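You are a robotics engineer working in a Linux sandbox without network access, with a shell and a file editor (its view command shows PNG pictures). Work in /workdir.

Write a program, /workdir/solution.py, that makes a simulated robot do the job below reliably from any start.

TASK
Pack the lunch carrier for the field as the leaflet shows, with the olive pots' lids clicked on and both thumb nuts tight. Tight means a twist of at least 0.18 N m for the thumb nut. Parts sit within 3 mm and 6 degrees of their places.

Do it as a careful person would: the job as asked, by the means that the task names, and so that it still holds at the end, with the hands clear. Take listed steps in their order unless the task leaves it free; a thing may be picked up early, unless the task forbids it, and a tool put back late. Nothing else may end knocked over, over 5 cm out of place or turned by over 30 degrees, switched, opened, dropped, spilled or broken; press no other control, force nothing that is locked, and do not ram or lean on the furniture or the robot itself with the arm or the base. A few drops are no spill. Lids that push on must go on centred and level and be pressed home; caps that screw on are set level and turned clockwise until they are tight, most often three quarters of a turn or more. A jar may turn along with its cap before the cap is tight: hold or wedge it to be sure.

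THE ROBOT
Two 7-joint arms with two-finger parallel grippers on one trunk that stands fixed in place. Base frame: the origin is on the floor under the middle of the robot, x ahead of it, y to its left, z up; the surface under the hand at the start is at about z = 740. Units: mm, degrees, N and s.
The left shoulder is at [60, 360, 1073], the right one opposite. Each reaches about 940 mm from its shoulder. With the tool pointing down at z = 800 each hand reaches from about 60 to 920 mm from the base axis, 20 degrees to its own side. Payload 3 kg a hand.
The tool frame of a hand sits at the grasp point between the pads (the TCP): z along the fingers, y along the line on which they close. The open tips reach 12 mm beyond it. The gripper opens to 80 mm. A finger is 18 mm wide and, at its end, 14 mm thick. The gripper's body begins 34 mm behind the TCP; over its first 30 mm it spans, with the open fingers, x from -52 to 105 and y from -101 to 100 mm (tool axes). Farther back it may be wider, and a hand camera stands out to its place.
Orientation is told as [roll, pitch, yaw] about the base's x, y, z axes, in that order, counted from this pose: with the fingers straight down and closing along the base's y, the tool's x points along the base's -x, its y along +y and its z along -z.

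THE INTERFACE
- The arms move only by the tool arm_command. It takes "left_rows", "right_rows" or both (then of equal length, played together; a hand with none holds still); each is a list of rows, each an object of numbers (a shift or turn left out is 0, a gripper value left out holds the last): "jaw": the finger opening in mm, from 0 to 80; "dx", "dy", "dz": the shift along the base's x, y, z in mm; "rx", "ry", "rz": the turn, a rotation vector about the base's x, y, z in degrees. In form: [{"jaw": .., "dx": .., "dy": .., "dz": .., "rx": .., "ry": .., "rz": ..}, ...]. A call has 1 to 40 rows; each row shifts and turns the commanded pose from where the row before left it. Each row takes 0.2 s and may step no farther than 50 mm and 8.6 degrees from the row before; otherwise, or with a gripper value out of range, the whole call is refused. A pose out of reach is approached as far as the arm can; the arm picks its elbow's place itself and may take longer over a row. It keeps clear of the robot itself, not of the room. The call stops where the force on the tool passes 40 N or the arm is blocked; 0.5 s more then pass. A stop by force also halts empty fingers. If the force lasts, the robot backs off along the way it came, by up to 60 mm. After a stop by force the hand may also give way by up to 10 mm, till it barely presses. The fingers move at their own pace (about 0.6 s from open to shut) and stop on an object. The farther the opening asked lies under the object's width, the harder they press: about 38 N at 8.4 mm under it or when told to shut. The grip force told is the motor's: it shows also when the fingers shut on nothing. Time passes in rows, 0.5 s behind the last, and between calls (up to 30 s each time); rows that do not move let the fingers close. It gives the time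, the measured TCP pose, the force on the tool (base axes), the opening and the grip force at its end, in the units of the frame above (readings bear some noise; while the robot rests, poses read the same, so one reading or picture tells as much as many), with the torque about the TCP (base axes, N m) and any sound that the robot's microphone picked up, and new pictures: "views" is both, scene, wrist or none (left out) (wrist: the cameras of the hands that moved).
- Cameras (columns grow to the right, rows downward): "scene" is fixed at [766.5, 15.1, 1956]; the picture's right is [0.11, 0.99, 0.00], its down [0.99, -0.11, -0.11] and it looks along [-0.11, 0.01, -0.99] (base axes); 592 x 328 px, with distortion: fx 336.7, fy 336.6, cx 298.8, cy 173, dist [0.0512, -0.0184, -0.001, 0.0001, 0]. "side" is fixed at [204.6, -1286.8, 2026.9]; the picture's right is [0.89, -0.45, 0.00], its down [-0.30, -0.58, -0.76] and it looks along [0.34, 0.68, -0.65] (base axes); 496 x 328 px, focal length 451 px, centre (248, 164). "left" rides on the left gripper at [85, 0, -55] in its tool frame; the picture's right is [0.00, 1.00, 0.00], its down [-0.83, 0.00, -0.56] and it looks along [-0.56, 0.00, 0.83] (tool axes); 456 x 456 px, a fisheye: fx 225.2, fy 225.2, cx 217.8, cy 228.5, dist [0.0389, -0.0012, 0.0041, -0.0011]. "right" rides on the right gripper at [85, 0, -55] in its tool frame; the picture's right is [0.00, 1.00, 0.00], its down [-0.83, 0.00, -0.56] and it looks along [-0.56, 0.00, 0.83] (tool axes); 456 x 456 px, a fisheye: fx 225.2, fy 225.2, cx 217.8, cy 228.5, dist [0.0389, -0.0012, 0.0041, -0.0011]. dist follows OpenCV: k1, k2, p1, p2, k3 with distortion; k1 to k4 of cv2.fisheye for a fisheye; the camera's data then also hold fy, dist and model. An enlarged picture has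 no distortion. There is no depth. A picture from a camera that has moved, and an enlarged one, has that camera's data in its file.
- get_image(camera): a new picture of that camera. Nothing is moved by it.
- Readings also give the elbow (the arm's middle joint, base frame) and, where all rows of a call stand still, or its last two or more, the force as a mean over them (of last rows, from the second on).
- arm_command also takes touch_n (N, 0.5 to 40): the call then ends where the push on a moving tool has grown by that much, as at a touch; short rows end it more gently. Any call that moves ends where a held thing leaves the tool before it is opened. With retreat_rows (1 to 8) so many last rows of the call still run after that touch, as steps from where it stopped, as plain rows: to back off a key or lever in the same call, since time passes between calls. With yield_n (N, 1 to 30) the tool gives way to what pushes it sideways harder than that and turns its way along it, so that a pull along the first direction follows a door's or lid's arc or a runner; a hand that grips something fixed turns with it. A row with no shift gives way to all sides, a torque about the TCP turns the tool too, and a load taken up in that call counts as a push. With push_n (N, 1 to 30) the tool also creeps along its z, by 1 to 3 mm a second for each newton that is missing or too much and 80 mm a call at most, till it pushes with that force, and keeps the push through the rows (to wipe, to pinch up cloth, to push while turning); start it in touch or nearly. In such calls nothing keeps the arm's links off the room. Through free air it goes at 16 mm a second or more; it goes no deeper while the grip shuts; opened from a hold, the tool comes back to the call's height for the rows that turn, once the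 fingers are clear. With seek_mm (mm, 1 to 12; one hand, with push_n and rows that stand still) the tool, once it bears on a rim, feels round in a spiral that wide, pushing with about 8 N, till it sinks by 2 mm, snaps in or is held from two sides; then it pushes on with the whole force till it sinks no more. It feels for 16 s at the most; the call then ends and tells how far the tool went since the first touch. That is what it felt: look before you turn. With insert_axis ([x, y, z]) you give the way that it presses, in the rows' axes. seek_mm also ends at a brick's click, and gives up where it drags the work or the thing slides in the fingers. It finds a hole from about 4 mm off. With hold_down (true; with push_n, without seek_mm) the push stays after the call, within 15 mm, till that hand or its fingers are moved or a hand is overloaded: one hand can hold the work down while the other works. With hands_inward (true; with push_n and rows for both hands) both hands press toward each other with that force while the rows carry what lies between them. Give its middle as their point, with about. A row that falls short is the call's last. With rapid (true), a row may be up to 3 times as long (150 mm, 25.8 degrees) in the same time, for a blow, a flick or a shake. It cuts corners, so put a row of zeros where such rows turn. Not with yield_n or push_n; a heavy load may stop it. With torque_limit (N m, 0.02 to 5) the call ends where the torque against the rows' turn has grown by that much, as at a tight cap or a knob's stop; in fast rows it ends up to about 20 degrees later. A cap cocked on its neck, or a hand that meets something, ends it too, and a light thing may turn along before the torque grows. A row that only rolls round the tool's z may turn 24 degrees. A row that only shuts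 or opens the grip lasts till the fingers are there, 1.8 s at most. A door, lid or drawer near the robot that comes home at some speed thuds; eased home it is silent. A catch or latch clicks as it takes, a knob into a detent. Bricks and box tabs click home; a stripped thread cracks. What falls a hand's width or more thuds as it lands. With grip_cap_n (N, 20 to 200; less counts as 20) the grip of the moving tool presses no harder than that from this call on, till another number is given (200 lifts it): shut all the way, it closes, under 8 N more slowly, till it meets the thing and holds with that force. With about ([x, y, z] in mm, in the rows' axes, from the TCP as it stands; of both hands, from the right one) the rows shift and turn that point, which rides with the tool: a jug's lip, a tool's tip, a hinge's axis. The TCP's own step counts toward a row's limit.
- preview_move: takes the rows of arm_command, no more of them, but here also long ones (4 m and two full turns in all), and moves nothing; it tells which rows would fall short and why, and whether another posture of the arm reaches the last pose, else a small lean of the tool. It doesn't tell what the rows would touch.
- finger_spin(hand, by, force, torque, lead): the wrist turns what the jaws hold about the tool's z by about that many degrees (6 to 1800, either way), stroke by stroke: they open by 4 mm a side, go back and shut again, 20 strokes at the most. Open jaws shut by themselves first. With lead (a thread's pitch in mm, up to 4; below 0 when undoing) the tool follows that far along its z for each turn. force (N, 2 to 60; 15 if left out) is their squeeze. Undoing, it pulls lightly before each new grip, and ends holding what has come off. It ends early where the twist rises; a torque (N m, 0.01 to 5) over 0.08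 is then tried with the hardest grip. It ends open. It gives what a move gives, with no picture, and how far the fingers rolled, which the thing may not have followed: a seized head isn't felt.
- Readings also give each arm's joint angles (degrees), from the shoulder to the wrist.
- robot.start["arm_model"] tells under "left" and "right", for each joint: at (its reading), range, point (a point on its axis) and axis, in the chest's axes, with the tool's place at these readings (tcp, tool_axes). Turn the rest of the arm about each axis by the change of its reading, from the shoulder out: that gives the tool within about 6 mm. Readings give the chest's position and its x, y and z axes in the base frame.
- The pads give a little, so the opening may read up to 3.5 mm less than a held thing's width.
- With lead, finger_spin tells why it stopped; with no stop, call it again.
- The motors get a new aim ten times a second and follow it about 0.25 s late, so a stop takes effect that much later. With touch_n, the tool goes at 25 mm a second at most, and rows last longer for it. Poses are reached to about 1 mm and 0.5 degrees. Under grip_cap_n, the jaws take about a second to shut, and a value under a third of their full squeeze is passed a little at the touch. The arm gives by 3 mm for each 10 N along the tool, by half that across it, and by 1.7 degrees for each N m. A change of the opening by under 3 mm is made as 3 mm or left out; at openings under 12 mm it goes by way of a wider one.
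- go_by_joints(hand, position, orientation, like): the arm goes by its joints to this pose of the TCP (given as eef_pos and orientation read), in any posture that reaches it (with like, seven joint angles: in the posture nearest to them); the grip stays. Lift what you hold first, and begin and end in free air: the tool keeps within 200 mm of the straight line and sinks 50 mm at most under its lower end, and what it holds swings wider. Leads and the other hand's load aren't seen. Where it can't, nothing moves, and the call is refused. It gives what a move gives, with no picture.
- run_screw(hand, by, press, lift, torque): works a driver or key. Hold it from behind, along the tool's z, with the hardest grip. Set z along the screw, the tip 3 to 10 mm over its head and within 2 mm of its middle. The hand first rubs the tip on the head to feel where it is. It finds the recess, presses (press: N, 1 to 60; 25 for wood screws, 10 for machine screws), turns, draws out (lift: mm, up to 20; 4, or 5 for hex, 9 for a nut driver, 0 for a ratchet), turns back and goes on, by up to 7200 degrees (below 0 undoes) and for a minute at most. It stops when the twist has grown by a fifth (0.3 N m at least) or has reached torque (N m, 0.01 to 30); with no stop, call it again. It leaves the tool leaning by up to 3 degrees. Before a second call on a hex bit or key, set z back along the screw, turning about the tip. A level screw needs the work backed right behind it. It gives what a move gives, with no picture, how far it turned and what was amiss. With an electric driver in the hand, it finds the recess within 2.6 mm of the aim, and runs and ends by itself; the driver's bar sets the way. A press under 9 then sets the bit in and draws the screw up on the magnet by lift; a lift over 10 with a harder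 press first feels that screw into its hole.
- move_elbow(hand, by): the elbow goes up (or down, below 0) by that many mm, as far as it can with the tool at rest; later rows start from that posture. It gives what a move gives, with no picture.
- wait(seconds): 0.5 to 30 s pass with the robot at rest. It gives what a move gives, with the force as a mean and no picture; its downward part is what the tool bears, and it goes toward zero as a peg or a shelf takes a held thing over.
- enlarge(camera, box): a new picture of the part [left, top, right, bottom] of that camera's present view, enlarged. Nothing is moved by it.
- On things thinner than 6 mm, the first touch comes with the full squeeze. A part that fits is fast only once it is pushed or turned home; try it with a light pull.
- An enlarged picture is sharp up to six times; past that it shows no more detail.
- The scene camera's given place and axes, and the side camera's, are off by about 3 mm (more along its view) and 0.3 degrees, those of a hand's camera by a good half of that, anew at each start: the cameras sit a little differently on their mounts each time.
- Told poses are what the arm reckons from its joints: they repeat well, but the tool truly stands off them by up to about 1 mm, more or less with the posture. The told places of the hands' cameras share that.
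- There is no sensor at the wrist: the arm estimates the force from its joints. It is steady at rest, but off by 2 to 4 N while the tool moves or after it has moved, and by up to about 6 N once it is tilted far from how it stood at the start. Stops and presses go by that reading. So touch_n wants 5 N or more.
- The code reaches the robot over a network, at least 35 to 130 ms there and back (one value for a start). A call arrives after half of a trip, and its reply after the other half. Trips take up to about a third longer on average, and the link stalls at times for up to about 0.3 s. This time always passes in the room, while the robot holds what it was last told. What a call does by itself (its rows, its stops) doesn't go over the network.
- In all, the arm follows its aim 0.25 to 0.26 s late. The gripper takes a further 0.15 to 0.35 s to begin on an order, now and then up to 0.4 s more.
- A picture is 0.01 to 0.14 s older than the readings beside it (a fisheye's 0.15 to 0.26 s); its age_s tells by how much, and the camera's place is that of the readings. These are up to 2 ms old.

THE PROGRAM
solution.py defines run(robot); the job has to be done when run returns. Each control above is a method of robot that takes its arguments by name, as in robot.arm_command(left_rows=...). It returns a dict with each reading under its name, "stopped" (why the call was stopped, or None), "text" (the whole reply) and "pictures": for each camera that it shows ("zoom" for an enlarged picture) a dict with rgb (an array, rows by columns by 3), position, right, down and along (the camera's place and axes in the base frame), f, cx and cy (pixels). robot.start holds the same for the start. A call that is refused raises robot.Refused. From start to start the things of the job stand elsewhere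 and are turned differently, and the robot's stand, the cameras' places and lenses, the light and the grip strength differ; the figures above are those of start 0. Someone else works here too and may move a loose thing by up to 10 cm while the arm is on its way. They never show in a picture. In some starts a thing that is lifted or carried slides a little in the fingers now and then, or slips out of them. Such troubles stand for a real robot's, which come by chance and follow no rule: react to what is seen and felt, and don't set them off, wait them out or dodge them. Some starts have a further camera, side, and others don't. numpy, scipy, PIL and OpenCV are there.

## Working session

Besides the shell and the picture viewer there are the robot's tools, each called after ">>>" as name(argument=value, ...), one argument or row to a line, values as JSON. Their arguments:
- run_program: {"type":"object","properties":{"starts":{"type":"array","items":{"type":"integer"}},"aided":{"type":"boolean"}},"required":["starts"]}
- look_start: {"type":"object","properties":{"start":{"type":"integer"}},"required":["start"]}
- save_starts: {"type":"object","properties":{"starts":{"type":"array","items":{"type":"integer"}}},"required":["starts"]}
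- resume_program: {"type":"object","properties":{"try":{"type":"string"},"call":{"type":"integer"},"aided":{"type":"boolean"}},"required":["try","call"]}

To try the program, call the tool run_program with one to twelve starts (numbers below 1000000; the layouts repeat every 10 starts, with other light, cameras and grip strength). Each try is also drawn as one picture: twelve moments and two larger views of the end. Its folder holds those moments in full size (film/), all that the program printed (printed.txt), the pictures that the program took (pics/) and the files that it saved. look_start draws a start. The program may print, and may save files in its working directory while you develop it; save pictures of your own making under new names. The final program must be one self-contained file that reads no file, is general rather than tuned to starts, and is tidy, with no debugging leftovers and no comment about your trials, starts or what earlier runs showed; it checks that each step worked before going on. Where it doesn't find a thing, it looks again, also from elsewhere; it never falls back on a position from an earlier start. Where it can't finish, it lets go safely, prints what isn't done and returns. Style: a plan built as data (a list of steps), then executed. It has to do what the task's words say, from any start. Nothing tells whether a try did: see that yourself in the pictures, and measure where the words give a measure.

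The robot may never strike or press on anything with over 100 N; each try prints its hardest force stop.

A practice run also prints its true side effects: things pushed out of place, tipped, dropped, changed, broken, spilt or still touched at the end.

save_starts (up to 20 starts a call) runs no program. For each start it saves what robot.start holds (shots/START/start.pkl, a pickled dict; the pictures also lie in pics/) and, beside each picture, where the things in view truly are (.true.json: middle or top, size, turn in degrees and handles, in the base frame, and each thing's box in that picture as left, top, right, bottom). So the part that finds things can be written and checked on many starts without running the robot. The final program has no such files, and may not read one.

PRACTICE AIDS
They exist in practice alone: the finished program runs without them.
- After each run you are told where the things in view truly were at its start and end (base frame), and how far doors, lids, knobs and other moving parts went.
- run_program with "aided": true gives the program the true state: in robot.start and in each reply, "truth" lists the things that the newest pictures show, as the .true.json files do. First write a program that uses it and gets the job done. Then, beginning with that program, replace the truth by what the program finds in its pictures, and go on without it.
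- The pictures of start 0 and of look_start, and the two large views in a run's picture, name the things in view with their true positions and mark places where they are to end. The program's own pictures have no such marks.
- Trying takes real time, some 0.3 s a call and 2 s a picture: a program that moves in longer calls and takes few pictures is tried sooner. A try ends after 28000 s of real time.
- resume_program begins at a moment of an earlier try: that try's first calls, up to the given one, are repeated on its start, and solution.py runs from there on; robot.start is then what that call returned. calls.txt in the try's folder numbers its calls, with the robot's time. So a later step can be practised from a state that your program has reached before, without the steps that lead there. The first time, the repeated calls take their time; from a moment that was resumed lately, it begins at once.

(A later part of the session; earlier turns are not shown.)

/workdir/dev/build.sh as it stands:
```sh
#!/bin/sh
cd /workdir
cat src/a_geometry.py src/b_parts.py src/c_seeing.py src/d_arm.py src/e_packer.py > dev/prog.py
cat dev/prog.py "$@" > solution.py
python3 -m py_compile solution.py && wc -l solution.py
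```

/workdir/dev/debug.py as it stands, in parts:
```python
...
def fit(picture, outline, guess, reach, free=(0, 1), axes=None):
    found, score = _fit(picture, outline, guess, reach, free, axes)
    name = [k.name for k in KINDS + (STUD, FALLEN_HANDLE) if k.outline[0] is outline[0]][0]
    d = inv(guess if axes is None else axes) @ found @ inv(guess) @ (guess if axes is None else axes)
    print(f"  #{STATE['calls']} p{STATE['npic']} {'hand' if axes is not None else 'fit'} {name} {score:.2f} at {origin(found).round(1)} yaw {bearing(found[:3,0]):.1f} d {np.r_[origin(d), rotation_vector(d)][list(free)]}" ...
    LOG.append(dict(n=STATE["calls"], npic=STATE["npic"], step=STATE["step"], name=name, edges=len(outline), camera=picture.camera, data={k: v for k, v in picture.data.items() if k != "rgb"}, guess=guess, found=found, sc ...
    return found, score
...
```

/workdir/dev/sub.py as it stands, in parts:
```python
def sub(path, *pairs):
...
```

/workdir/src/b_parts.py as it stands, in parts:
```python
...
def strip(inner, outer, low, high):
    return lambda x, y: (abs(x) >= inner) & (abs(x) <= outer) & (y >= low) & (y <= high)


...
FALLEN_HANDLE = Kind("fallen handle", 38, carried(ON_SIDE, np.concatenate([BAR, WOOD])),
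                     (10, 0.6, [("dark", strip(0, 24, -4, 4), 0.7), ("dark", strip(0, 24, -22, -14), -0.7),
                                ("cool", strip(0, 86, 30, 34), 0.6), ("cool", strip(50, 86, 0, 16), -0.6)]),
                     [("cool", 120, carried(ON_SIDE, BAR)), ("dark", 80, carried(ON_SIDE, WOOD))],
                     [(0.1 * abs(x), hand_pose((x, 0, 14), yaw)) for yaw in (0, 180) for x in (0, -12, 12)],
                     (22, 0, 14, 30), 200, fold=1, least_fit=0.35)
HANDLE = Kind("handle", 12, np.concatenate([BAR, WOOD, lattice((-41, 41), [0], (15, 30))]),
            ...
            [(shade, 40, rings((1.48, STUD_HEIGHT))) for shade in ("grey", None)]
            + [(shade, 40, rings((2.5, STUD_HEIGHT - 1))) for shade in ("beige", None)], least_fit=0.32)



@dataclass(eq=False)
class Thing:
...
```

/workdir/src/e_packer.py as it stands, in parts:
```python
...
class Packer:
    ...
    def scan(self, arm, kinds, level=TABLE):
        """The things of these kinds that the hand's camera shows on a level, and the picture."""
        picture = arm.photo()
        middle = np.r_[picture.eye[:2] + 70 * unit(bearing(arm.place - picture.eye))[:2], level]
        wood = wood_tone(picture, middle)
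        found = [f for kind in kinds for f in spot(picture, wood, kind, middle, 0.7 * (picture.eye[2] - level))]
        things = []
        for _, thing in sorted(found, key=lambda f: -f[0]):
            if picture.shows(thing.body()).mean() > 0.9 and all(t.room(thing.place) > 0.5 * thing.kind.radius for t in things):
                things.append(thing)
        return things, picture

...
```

```bash
cd /workdir; sed -n 301,580p src/e_packer.py
```

```text
        """Grips a thing where it stands, after a last look that it is still there."""
        kind, tool = thing.kind, thing.pose @ grip
        arm.travel(tool)
        arm.sounds = ""
        arm.jaw(thing.opening)
        arm.descend(raised(tool, 30))
        if thing in self.loose:
            seen = arm.measure(kind, thing.pose, 8)
            if seen is None or apart(origin(seen), thing.place) > 4:
                raise Trouble(f"the {kind.name} has been moved")
        arm.descend(tool)
        arm.settle(tool)
        arm.jaw(kind.jaws[1], grip_cap_n=kind.squeeze)
        if not arm.holds(kind):
            arm.jaw(thing.opening)
            raise Trouble(f"the fingers haven't got the {kind.name}")
        arm.held = kind

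    def lift(self, arm, thing, grip):
        """Takes a thing up; one that hangs crooked on the rods is set level first."""
        self.take(arm, thing, grip)
        self.loose = [t for t in self.loose if t is not thing]
        self.astray.append(thing.kind)
        arm.grip = grip
        if thing.pose[2, 2] < 0.9999:
            top = thing.kind.height * UP
            arm.settle(upright(carried(thing.pose, top) - top, bearing(thing.pose[:3, 0])) @ grip)
        arm.rise()

    def allow_for_sliding(self, arm):
        """Looks at the held part, and corrects the grip if it has slid in the fingers."""
        expected = arm.pose @ inv(arm.grip)
        seen = arm.measure(arm.held, expected, 9, (0, 2, 4), arm.pose)
        if seen is not None and norm(origin(seen - expected)) > 1.8:
            arm.grip = inv(seen) @ arm.pose

    @staticmethod
    def entry_height(kind, seat):
        """How far over its seat a part is still clear of what guides it there."""
        if not kind.eared:
            return 25
        return TABLE + STUD_HEIGHT + 8 - (0 if kind is HANDLE else 43) - origin(seat)[2]

    def insert(self, arm, seat):
        """Lowers the held part into its seat, feeling round where it catches on the way."""
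        kind = arm.held
        arm.travel(seat @ arm.grip)
        arm.descend(raised(seat @ arm.grip, self.entry_height(kind, seat)))
        for shift in SEARCH:
            goal = pose(shift) @ seat @ arm.grip
            height = arm.place[2] - origin(goal)[2]
            arm.settle(raised(goal, height))
            arm.lower(height, 4)
            height = arm.place[2] - origin(goal)[2]
            if height < -2.8:
                raise Trouble(f"the {kind.name} meets nothing in its seat")
            if height < 1.8:
                return
            arm.shift(8 * UP)
            self.allow_for_sliding(arm)
        raise Trouble(f"the {kind.name} doesn't go into its seat")

    def release(self, arm):
        kind, carried_here = arm.held, arm.grip is not None
        arm.held = arm.grip = None
        if carried_here:
            arm.shift(2 * UP)
        arm.jaw(kind.jaws[3])
        arm.rise()

    def set_down(self, arm, near, arms=None):
        """Sets the held part down on a free place of the table."""
        kind, place = arm.held, self.free_place(arm, near, arms or [arm])
        arm.travel(place @ arm.grip)
        arm.descend(raised(place @ arm.grip, 20))
        arm.lower(20, 12)
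        self.release(arm)
        self.astray.remove(kind)
        self.loose.append(Thing(kind, place))

    def stand_up(self, arm, near, arms):
        """Tips the held, fallen handle well past its balance, just over the table, and lets it settle on its bar."""
        grip, place = arm.grip, self.free_place(arm, near, arms, TIPPED)
        arm.travel(place @ grip)
        arm.go(raised(place @ TIPPED @ grip, 60), step=20)
        arm.go(place @ TIPPED @ grip, step=10)
        self.release(arm)
        arm.go(arm.overhead(place @ grip))
        self.loose.append(Thing(HANDLE, place @ pose((0, 25, 0))))

    def move_aside(self, arm, thing, near, arms):
        grip, thing.pose = self.choose_grip(arm, thing.kind, thing.kind.grips, [(thing.pose, thing.opening)], thing)
        self.lift(arm, thing, grip)
        (self.stand_up if thing.kind is FALLEN_HANDLE else self.set_down)(arm, near, arms)

    # The steps

    def survey(self, arm, step):
        """Finds the parts on the table, and the frame among them."""
        for x in LOOKOUTS:
            self.look_round(arm, x)
            frames = [t for t in self.loose if t.kind is FRAME]
            if frames:
                break
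        else:
            raise Trouble("the frame is not to be found")
        frame = self.find_again(self.use(self.arms["right"]), frames[0])
        if frame is None:
            raise Trouble("the frame has been moved")
        self.first_seen = [Thing(t.kind, t.pose) for t in self.loose]
        self.loose.remove(frame)
        self.home = frame.place.copy()
        carrier = upright(frame.place, wrap(bearing(frame.pose[:3, 0]) + 90, 180) - 90)
        self.packed = {"frame": Thing(FRAME, carrier),
                       "left stud": Thing(STUD, carrier @ pose((-STUD_OFFSET, 0, 0))),
                       "right stud": Thing(STUD, carrier @ pose((STUD_OFFSET, 0, 0)))}

    def calibrate(self, arm, step):
        """Finds how the hand's camera sits on its mount, by looking at a stud from several sides."""
        stud = self.measure_packed(arm, self.packed[step.name])
        if stud is None:
            self.look_for_carrier(arm)
            raise Trouble("the stud isn't where it should be")
        tip = carried(stud, STUD_HEIGHT * UP)
        sightings = []
        for side, distance, pitch in ((95, 90, 0), (95, 130, 30), (95, 200, 0), (180, 230, 0), (180, 90, 0),
                                      (180, 130, 30), (265, 130, 30), (265, 200, 0), (265, 90, 0)):
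            arm.view(tip, distance, bearing(tip - arm.shoulder) + side * arm.sign, (pitch, 15, 30))
            picture = arm.photo(tip, 15)
            seen, score = fit(picture, STUD.outline, stud, 10)
            if score > STUD.least_fit:
                sightings.append((picture, carried(seen, STUD_HEIGHT * UP)))
        if len(sightings) < 6:
            raise Trouble("the stud is not to be made out")
        mount, miss = solve_mount(sightings, tip)
        if miss > 1.2:
            raise Trouble("the views of the stud don't agree")
        arm.mount = mount

    def put(self, arm, step):
        """Brings a part to its seat, and sets it right until a look shows that it sits there."""
        kind = step.kind
        self.locate(arm, step.on)
        thing = self.seek_on_carrier(arm, step) if kind in self.astray else None
        for _ in range(6):
            taker, thing = (arm, thing) if thing else self.find(arm, kind)
            grip = None
            if taker is arm and thing.kind is kind:
                with suppress(Trouble):
                    stations = [(self.seat(step), max(kind.jaws[2:]) - 2), (thing.pose, thing.opening)]
                    grip, seat, thing.pose = self.choose_grip(arm, kind, kind.grips, stations, thing)
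            if grip is None:
                self.move_aside(taker, thing, arm.shoulder + [600, 0, 0], [arm, taker])
                thing = None
                continue
            self.lift(arm, thing, grip)
            self.insert(arm, seat)
            self.release(arm)
            thing = self.look_at_seat(arm, step)
            self.astray.remove(kind)
            if apart(thing.place, origin(self.seat(step))) < step.within:
                self.packed[step.name] = thing
                for hand in self.arms.values():
                    hand.floor = max(hand.floor, thing.place[2] + kind.height + 16)
                return
        raise Trouble(f"the {kind.name} doesn't stay in its place")

    def seat(self, step):
        return self.packed[step.on].pose @ pose(step.at)

    def look_at_seat(self, arm, step):
        """The step's part as it stands in or beside its seat."""
        if step.at[2] < self.packed[step.on].kind.height / 2 and not step.kind.eared:
            self.locate(arm, step.on)
        found = self.measure_packed(arm, Thing(step.kind, self.seat(step)))
        if found is None or apart(origin(found), origin(self.seat(step))) > step.within:
            self.locate_carrier(arm)
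            found = self.measure_packed(arm, Thing(step.kind, self.seat(step)))
        if found is None:
            raise Trouble(f"the {step.kind.name} isn't in its seat")
        return Thing(step.kind, found)

    def slide(self, arm, step):
        """Slides the carrier over the table by the wall of its top tin."""
        tin = self.packed[step.name]
        goal = step.at - self.home
        way = self.home + goal * min(1, step.within / norm(goal)) - self.packed["frame"].place
        if norm(way) < 4:
            return
        for thing in list(self.loose):
            path = np.concatenate([thing.footprint() - share * way for share in (0.5, 0.75, 1)])
            if self.packed["frame"].room(path).min() < 4:
                taker = self.use(min(self.arms.values(), key=lambda a: apart(a.shoulder, thing.place)))
                thing = self.find_again(taker, thing)
                if thing:
                    self.move_aside(taker, thing, thing.place, [taker])
        self.use(arm)
        grip, facing = self.choose_grip(arm, tin.kind, tin.kind.grips, [(tin.pose, tin.opening)], tin)
        self.take(arm, Thing(tin.kind, facing), grip)
        arm.shift(way, step=4)
        self.move_carrier(pose(way))
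        self.release(arm)
        self.locate_carrier(arm)

    def press(self, arm, step):
        """Presses a pot's lid with the shut fingertips, harder and harder, until it snaps on."""
        lid = self.packed[step.name]
        if "snap" not in arm.sounds:
            grip, turned = self.choose_grip(arm, POT_LID, FINGERTIP_GRIPS, [(lid.pose, 0)], lid)
            arm.travel(turned @ grip)
            arm.jaw(0, grip_cap_n=20)
            arm.descend(raised(turned @ grip, 8))
            free = arm.force[2]
            arm.lower(8, 4)
            for _ in range(12):
                if "snap" in arm.sounds or arm.force[2] - free > 30:
                    break
                arm.shift(-2.5 * UP, step=1)
            arm.shift(35 * UP)
            arm.rise()
        if "snap" not in arm.sounds:
            raise Trouble("the lid hasn't snapped on")

    def tighten(self, arm, step):
        """Spins a nut down its stud until it is tight, in strokes that keep the fingers off the handle's bow."""
        nut = self.packed[step.name]
        self.locate(arm, step.name)
        bar = bearing(self.packed["frame"].pose[:3, 0])
        across = min((bar, bar + 180), key=lambda yaw: abs(arm.twist(hand_pose(nut.place, yaw))))

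        def hand(turn):
            return hand_pose(nut.place + 16.5 * UP, across + turn)

        def look():
            arm.go(hand(0), rest=3)
            found = arm.measure(NUT, nut.pose, 6, (0, 1, 2))
            if found is None:
                raise Trouble("the nut isn't between the fingers")
            nut.pose = found

        arm.travel(hand(0))
        arm.jaw(NUT.jaws[0])
        arm.descend(hand(0))
        for stroke in range(36):
            if stroke % 3 == 0:
                look()
            arm.go(hand(48))
            if arm.spin(96, TORQUE):
                look()
                if arm.spin(30, TORQUE):
                    break
        else:
            raise Trouble("the nut doesn't get tight")
        look()
        arm.rise()
        if nut.place[2] > origin(self.packed["frame"].pose)[2] + NUT_SEAT - 3.5:
            raise Trouble("the nut has stuck above the handle")


def run(robot):
    packer = Packer(robot)
    left = list(PLAN)
    try:
        while left:
            packer.do(left[0])
            left.pop(0)
    except Trouble as trouble:
        print(trouble)
        print("Not done:", "; ".join(f"{step.action} {step.name}" for step in left))
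    for arm in packer.arms.values():
        arm.park()
```

```bash
cd /workdir; cat dev/debug.py dev/resume.py dev/sub.py dev/show.py dev/data.py dev/drops.py; cat tmp/fh.py; ls runs
```

```text
# ======================= debug layer
import pickle, time, traceback
np.set_printoptions(precision=2, suppress=True, linewidth=200)
LOG = []; TEXTS = []; STATE = dict(step="", calls=0, reply=None)
class Spy:
    def __init__(s, robot): s._r = robot; s.start = robot.start; s.Refused = robot.Refused
    def __getattr__(s, name):
        def call(**k):
            r = getattr(s._r, name)(**k); STATE["calls"] += 1; STATE["reply"] = r
            if name in ("enlarge", "get_image"): STATE["npic"] = STATE.get("npic", 0) + 1
            else:
                STATE["moves"] = STATE.get("moves", 0) + 1
                TEXTS.append(f"#{STATE['calls']} {name} " + str({a: (b if not a.endswith('rows') else (len(b), {q: round(sum(x.get(q, 0) for x in b), 1) for q in ('dx', 'dy', 'dz', 'rx', 'ry', 'rz')}, b[-1].get('jaw'))) for a, b in k.items()}) + "\n" + "\n".join("    " + l for l in r["text"].splitlines() if not l.startswith("truth")))
            if name == "finger_spin": print(f"  #{STATE['calls']} spin {k['by']} {k['torque']} rolled", r.get("fingers rolled"), r.get("strokes"), r[k["hand"] + "_eef_pos"], r[k["hand"] + "_orientation"], r[k["hand"] + "_finger_gap"], r["clock"], r["stopped"])
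            elif r.get("stopped"): print("    stop:", r["stopped"][:28], r["stopped"][28:][:60] if "changed by as much" not in r["stopped"] else "touch", [r[a + "_eef_pos"] for a in ("left", "right") if a + "_rows" in k or k.get("hand") == a], [r[a + "_wrist_force"] for a in ("left", "right") if a + "_rows" in k])
            for l in r["text"].splitlines():
                if l.startswith("heard") or "out of reach" in l: print("    " + l)
            return r
        return call
def truth_near(name_pose):
    t = (STATE["reply"] or {}).get("truth")
    if not t: return ""
    t = t["things"] if isinstance(t, dict) else t
    if not t: return ""
    o = min(t, key=lambda o: norm(np.r_[o["centre"][:2], o["foot_top_z"][0]] - origin(name_pose)))
    d = origin(name_pose) - np.r_[o["centre"][:2], o["foot_top_z"][0]]
    extra = "".join(f" || frame {f['centre'][:2]} {f['yaw']}" for f in t if f["name"] == "carrier frame" and STATE["step"].startswith("tighten"))
    return (f" | err {d.round(1)} yaw {o['yaw']} tilt {o['tilt']}" if norm(d) < 25 else "") + extra
_fit = fit
def fit(picture, outline, guess, reach, free=(0, 1), axes=None):
    found, score = _fit(picture, outline, guess, reach, free, axes)
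    name = [k.name for k in KINDS + (STUD, FALLEN_HANDLE) if k.outline[0] is outline[0]][0]
    d = inv(guess if axes is None else axes) @ found @ inv(guess) @ (guess if axes is None else axes)
    print(f"  #{STATE['calls']} p{STATE['npic']} {'hand' if axes is not None else 'fit'} {name} {score:.2f} at {origin(found).round(1)} yaw {bearing(found[:3,0]):.1f} d {np.r_[origin(d), rotation_vector(d)][list(free)]}" + (truth_near(found) if name != "stud" else ""))
    LOG.append(dict(n=STATE["calls"], npic=STATE["npic"], step=STATE["step"], name=name, edges=len(outline), camera=picture.camera, data={k: v for k, v in picture.data.items() if k != "rgb"}, guess=guess, found=found, score=score, reach=reach, free=free, axes=axes, truth=(STATE["reply"] or {}).get("truth")))
    return found, score
_solve = solve_mount
def solve_mount(sightings, point):
    m, miss = _solve(sightings, point); print("  mount", origin(m), rotation_vector(m), "miss %.2f" % miss, len(sightings)); return m, miss
SNAPS = []; RESUME = None; STOP_AT = None
def freeze(x):
    if isinstance(x, Kind): return ("Kind", x.name)
    if isinstance(x, Step): return ("Step", x.action, x.name)
    if isinstance(x, Thing): return ("Thing", freeze(vars(x)))
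    if isinstance(x, np.ndarray): return ("array", x.tolist())
    if isinstance(x, dict): return {k: freeze(v) for k, v in x.items()}
    if isinstance(x, list): return [freeze(v) for v in x]
    return x.item() if isinstance(x, np.generic) else x
def thaw(x):
    if isinstance(x, tuple) and x:
        if x[0] == "Kind": return [k for k in KINDS + (STUD, FALLEN_HANDLE) if k.name == x[1]][0]
        if x[0] == "Step": return [s for s in PLAN if (s.action, s.name) == x[1:]][0]
        if x[0] == "Thing": return Thing(**thaw(x[1]))
        if x[0] == "array": return np.array(x[1])
    if isinstance(x, dict): return {k: thaw(v) for k, v in x.items()}
    if isinstance(x, list): return [thaw(v) for v in x]
    return x
_init = Packer.__init__
def init(self, robot):
    if RESUME:
        STATE["calls"] = RESUME["call"]
        pics = {s: robot.get_image(camera=s) for s in ("left", "right")}
        robot.start = dict(robot.wait(seconds=0.5), pictures={s: p["pictures"][s] for s, p in pics.items()})
    _init(self, robot)
    if RESUME:
        vars(self).update(thaw(RESUME["state"]))
        for s, a in self.arms.items(): vars(a).update(thaw(RESUME["arms"][s])); a.read(robot.start)
        index = [i for i, s in enumerate(PLAN) if f"{s.action} {s.name}" == RESUME["step"]][0]
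        self.first = PLAN[index]
Packer.__init__ = init
_do = Packer.do
def do(self, step):
    if getattr(self, "first", None):
        if step is not self.first: return
        self.first = None
    if STOP_AT == f"{step.action} {step.name}": raise SystemError("stopped as asked")
    STATE["step"] = f"{step.action} {step.name}"; print(f"== {STATE['step']} (call {STATE['calls']})")
    SNAPS.append(dict(call=STATE["calls"], step=STATE["step"], index=[i for i, s in enumerate(PLAN) if s is step][0], state=freeze({k: v for k, v in vars(self).items() if k not in ("robot", "arms")}),
                      arms={a.side: freeze({k: v for k, v in vars(a).items() if k not in ("robot", "lens")}) for a in self.arms.values()}))
    return _do(self, step)
Packer.do = do
_choose = Packer.choose_grip
def choose_grip(self, arm, kind, grips, stations, skip=None):
    c = _choose(self, arm, kind, grips, stations, skip); pts = self.obstacles(skip)
    print("  grip", kind.name, [(arm.angles(p @ c[0]).round().tolist(), round(float(arm.clearance(p @ c[0], g, pts)), 1)) for p, (_, g) in zip(c[1:], stations)]); return c
Packer.choose_grip = choose_grip
_refresh = Packer.refresh
def refresh(self, arm):
    old = list(self.loose); _refresh(self, arm)
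    new = [t for t in self.loose if not any(o.kind is t.kind and apart(o.place, t.place) < 15 for o in old)]
    gone = [t for t in old if not any(o.kind is t.kind and apart(o.place, t.place) < 15 for o in self.loose)]
    if new or gone: print(f"  #{STATE['calls']} new", [(t.kind.name, *t.place[:2].round().astype(int).tolist()) for t in new], "gone", [(t.kind.name, *t.place[:2].round().astype(int).tolist()) for t in gone])
Packer.refresh = refresh
_lower = Arm.lower
def lower(self, height, beyond):
    z = self.place[2]; p = self.place.copy(); _lower(self, height, beyond); print(f"  lowered: left {height - (z - self.place[2]):.1f} side {(self.place - p)[:2]} F {self.force} gap {self.gap}")
Arm.lower = lower
_run = run
def run(robot):
    t0 = time.time()
    import contextlib, io
    out = io.StringIO()
    with contextlib.redirect_stdout(out):
        try: _run(Spy(robot))
        except Exception: print(traceback.format_exc())
    open("dbg.txt", "w").write(out.getvalue())
    print("\n".join(l[:110] for l in out.getvalue().splitlines() if l and not l.startswith(("  ", "==")))[-200:])
    open("texts.txt", "w").write("\n".join(TEXTS))
    pickle.dump(LOG, open("log.pkl", "wb")); pickle.dump(SNAPS, open("snaps.pkl", "wb"))
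    print("calls", STATE["calls"], "real", int(time.time() - t0), "clock", STATE["reply"].get("clock"))
"""python3 dev/resume.py RUN 'step' ['stop at step'] -> builds solution.py that resumes there"""
import sys, pickle, os
run, step = sys.argv[1:3]
snap = [s for s in pickle.load(open(f'/workdir/runs/{run}/snaps.pkl', 'rb')) if s['step'] == step][0]
open('/workdir/tmp/resume_state.py', 'w').write(f"\nRESUME = {snap!r}\nSTOP_AT = {(sys.argv[3:] or [None])[0]!r}\n")
os.system('/workdir/dev/build.sh dev/debug.py tmp/resume_state.py ' + ' '.join(sys.argv[4:]))
print('try runs/' + run, 'call', snap['call'])
def sub(path, *pairs):
    path='/workdir/src/'+path if '/' not in path else path
    s=open(path).read()
    for a,b in pairs:
        if isinstance(a,tuple):
            i=s.index(a[0]); j=s.index(a[1],i) if a[1] else len(s); s=s[:i]+b+s[j:]
        else:
            assert s.count(a)==1, (s.count(a), a)
            s=s.replace(a,b)
    open(path,'w').write(s)
import sys; sys.path.insert(0,'/workdir/dev')
from data import *; from prog import *
KN={k.name:k for k in KINDS+(STUD,FALLEN_HANDLE)}
def draw(run,e,poses=None,size=360):
    d=picdata(run,e); P=Picture(d,e['camera']); a=d['rgb'].copy(); s=size/a.shape[0]; a=cv2.resize(a,None,fx=s,fy=s,interpolation=cv2.INTER_AREA)
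    for T,col in poses or ((e['guess'],(0,255,255)),(e['found'],(255,0,0))):
        for _,c,pts in KN[e['name']].outline[:e['edges']]:
            ed,_=silhouette(carried(T,pts),P.eye,c//2)
            for p in P.project(ed): cv2.circle(a,tuple(((p+0.5)*s-0.5).round().astype(int).tolist()),1 if col==(255,0,0) else 0,col,-1)
    cv2.putText(a,f"p{e['npic']} {e['score']:.2f}",(3,14),0,0.5,(255,255,0),1)
    return a
if __name__=='__main__':
    run=sys.argv[1]; cols=int(sys.argv[2]); size=int(sys.argv[3]); L={e['npic']:e for e in log(run)}
    save('m.png',tile([draw(run,L[int(n)],size=size) for n in sys.argv[4:]],cols))
import pickle, numpy as np, cv2
def log(run): return pickle.load(open(f'/workdir/runs/{run}/log.pkl','rb'))
def save(path,im): cv2.imwrite('/workdir/tmp/'+path,np.ascontiguousarray(im[...,::-1]))
def tile(ims,cols,scale=1):
    ims=[cv2.resize(np.ascontiguousarray(a),None,fx=scale,fy=scale,interpolation=cv2.INTER_AREA) if scale!=1 else a for a in ims]
    h=max(a.shape[0] for a in ims); w=max(a.shape[1] for a in ims)
    M=np.zeros(((len(ims)+cols-1)//cols*h,cols*w,3),np.uint8)
    for i,a in enumerate(ims): M[i//cols*h:i//cols*h+a.shape[0], i%cols*w:i%cols*w+a.shape[1]]=a if a.ndim==3 else a[...,None]
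    return M

import glob, os
def picfile(run, npic):
    fs=[f for f in sorted(glob.glob(f'/workdir/runs/{run}/pics/*.png'), key=lambda f:int(os.path.basename(f).split('_')[0])) if not os.path.basename(f).startswith('000_')]
    return fs[npic-1]
def picdata(run, e):
    return dict(e['data'], rgb=cv2.imread(picfile(run,e['npic']))[...,::-1].copy())

def _run(robot):
    p = Packer(robot); p.do(PLAN[0])
    rng = np.random.default_rng(int(robot.start["left_eef_pos"][0] * 1000))
    def truth():
        t = robot.get_image(camera="scene")["truth"]; return t["things"] if isinstance(t, dict) else t
    order = sorted(p.loose, key=lambda t: t.kind.radius)
    for arm in p.arms.values():
        p.use(arm)
        for thing in order:
            if (thing.place[1] > 0) != (arm.side == "left"): continue
            try:
                t = [o for o in truth() if apart(o["centre"], thing.place) < 12 and o["tilt"] < 5 and o["foot_top_z"][0] < 742]
                if not t: continue
                name = t[0]["name"]; thing.pose = upright(np.r_[t[0]["centre"][:2], 740], t[0]["yaw"])
                p.loose = [Thing(k, upright(np.r_[o["centre"][:2], 740], o["yaw"])) for o in truth() for k in KINDS if NAMES[k.name] == o["name"] and k is not FRAME and apart(o["centre"], thing.place) > 12]
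                grip, thing.pose = p.choose_grip(arm, thing.kind, thing.kind.grips, [(thing.pose, thing.kind.jaws[0])], thing)
                p.take(arm, thing, grip, thing.kind.jaws[0]); arm.grip = grip
                moving = rng.random() < 0.6
                kind = thing.kind
                if moving:
                    arm.rise(); way = 35 * unit(bearing(p.packed["frame"].place - arm.place))
                    arm.held = arm.grip = None
                    row = dict(dx=float(way[0]), dy=float(way[1])); back = dict(dx=-float(way[0]), dy=-float(way[1]))
                    arm.command([back] * 3 + [dict(dx=0.0)] * 2)
                    h = arm.place[2] - grip[2, 3] - 740
                    arm.command([dict(row, jaw=float(kind.jaws[3]))] + [row] * 3)
                else:
                    h = rng.uniform(40, 200); arm.shift(h * UP, 30); arm.held = arm.grip = None; arm.jaw(kind.jaws[3])
                arm.rise(); arm.go(arm.overhead(hand_pose((560, 330 * arm.sign, 1000), 0))); robot.wait(seconds=1.5)
                t = [o for o in truth() if o["name"] == name and not any(apart(o["centre"], l.place) < 3 for l in p.loose)]
                print("DROP", kind.name, "moving" if moving else "still", int(h), [(int(apart(o["centre"], thing.place)), o["tilt"], o["foot_top_z"][0]) for o in t])
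            except Trouble as e:
                print("  trouble", e); arm.held = arm.grip = None; arm.jaw(60); arm.rise()
    for arm in p.arms.values():
        p.use(arm)
        for x, y in ((740, 370), (740, 120), (620, 250)):
            arm.go(hand_pose((x, y * arm.sign, 1080), 0), rest=3)
            r = robot.get_image(camera=arm.side); d = r["pictures"][arm.side]
            LOG.append(dict(npic=STATE["npic"], name="view", camera=camera_pose(d), data={k: v for k, v in d.items() if k != "rgb"}, truth=r["truth"], axes=None))
    print("end")
NAMES = {"frame":"carrier frame","red tin":"red lunch tin","blue tin":"blue lunch tin","cream tin":"cream lunch tin","pepper":"stuffed pepper","olive pot":"olive pot","pot lid":"olive pot lid","bread":"sesame bread ring","carrier lid":"carrier lid","handle":"carrier handle","thumb nut":"thumb nut"}
import sys,time; sys.path.insert(0,'/workdir/dev')
from data import *; from prog import *
np.set_printoptions(precision=1, suppress=True, linewidth=200)
for run in ['027_start%d'%i for i in (0,1,2,3,5,6)]:
    for e in log(run):
        if e['name']!='view': continue
        t=e['truth']; t=t['things'] if isinstance(t,dict) else t
        h=[o for o in t if 'handle' in o['name']]
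        P=Picture(picdata(run,e),e['camera']); mid=np.r_[P.eye[:2]+[70,0],740]; wood=wood_tone(P,mid); out=[]
        for k in (HANDLE,FALLEN_HANDLE):
            for s,th in spot(P,wood,k,mid,0.7*(P.eye[2]-740)):
                f,sc=fit(P,k.outline,th.pose,12,(0,1,5)); out.append(f"{k.name[:4]} {s:.2f} {origin(f)[:2]} {bearing(f[:3,0]):.0f} fit {sc:.2f}")
        near=h and apart(h[0]['centre'],mid)<270
        if out or near: print(run[-1],e['npic'],[(o['centre'][:2],o['yaw'],o['tilt']) for o in h],out)
002_start0
003_start0
004_start0
005_start0
006_start0
007_start0
008_start0
009_start0
009_start10
009_start20
010_start10
011_start10
012_start10
013_start10
014_start10
015_start10
016_start10
017_start10
018_start0
018_start1
018_start2
018_start3
018_start4
018_start5
018_start6
018_start7
018_start8
018_start9
019_start10
020_start10
021_start10
022_start0
022_start1
022_start2
022_start3
022_start4
022_start5
022_start6
022_start7
022_start8
022_start9
023_start10
023_start12
024_start21
024_start22
024_start23
024_start24
024_start25
024_start26
024_start27
024_start28
024_start29
024_start30
025_start21
026_start21
027_start0
027_start1
027_start2
027_start3
027_start5
027_start6
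```

```bash
cd /workdir/dev; python3 - <<'E'
from sub import sub
sub('b_parts.py',
('''                     (10, 0.6, [("dark", strip(0, 24, -4, 4), 0.7), ("dark", strip(0, 24, -22, -14), -0.7),
                                ("cool", strip(0, 86, 30, 34), 0.6), ("cool", strip(50, 86, 0, 16), -0.6)]),''',
'''                     (10, 0.77, [("dark", strip(0, 24, -4, 4), 0.54), ("dark", strip(0, 24, -22, -14), -0.54),
                                 ("cool", strip(0, 86, 30, 34), 0.46), ("cool", strip(50, 86, 0, 16), -0.46)]),'''),
('(22, 0, 14, 30), 200, fold=1, least_fit=0.35)','(22, 0, 14, 30), 200, fold=1, least_fit=0.46)'),
('''least_fit=0.32)



@dataclass''','''least_fit=0.32)


@dataclass'''))
sub('e_packer.py',
('''        for _, thing in sorted(found, key=lambda f: -f[0]):
            if picture''','''        for _, thing in sorted(found, key=lambda f: -f[0]):
            if thing.kind is FALLEN_HANDLE and fit(picture, thing.kind.outline, thing.pose, 12, (0, 1, 5))[1] < thing.kind.least_fit:
                continue
            if picture'''))
E
cd ..; dev/build.sh dev/debug.py; nproc; free -g | head -2
```

```text
1326 solution.py
2
               total        used        free      shared  buff/cache   available
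Mem:               3           0           3           0           0           3
```

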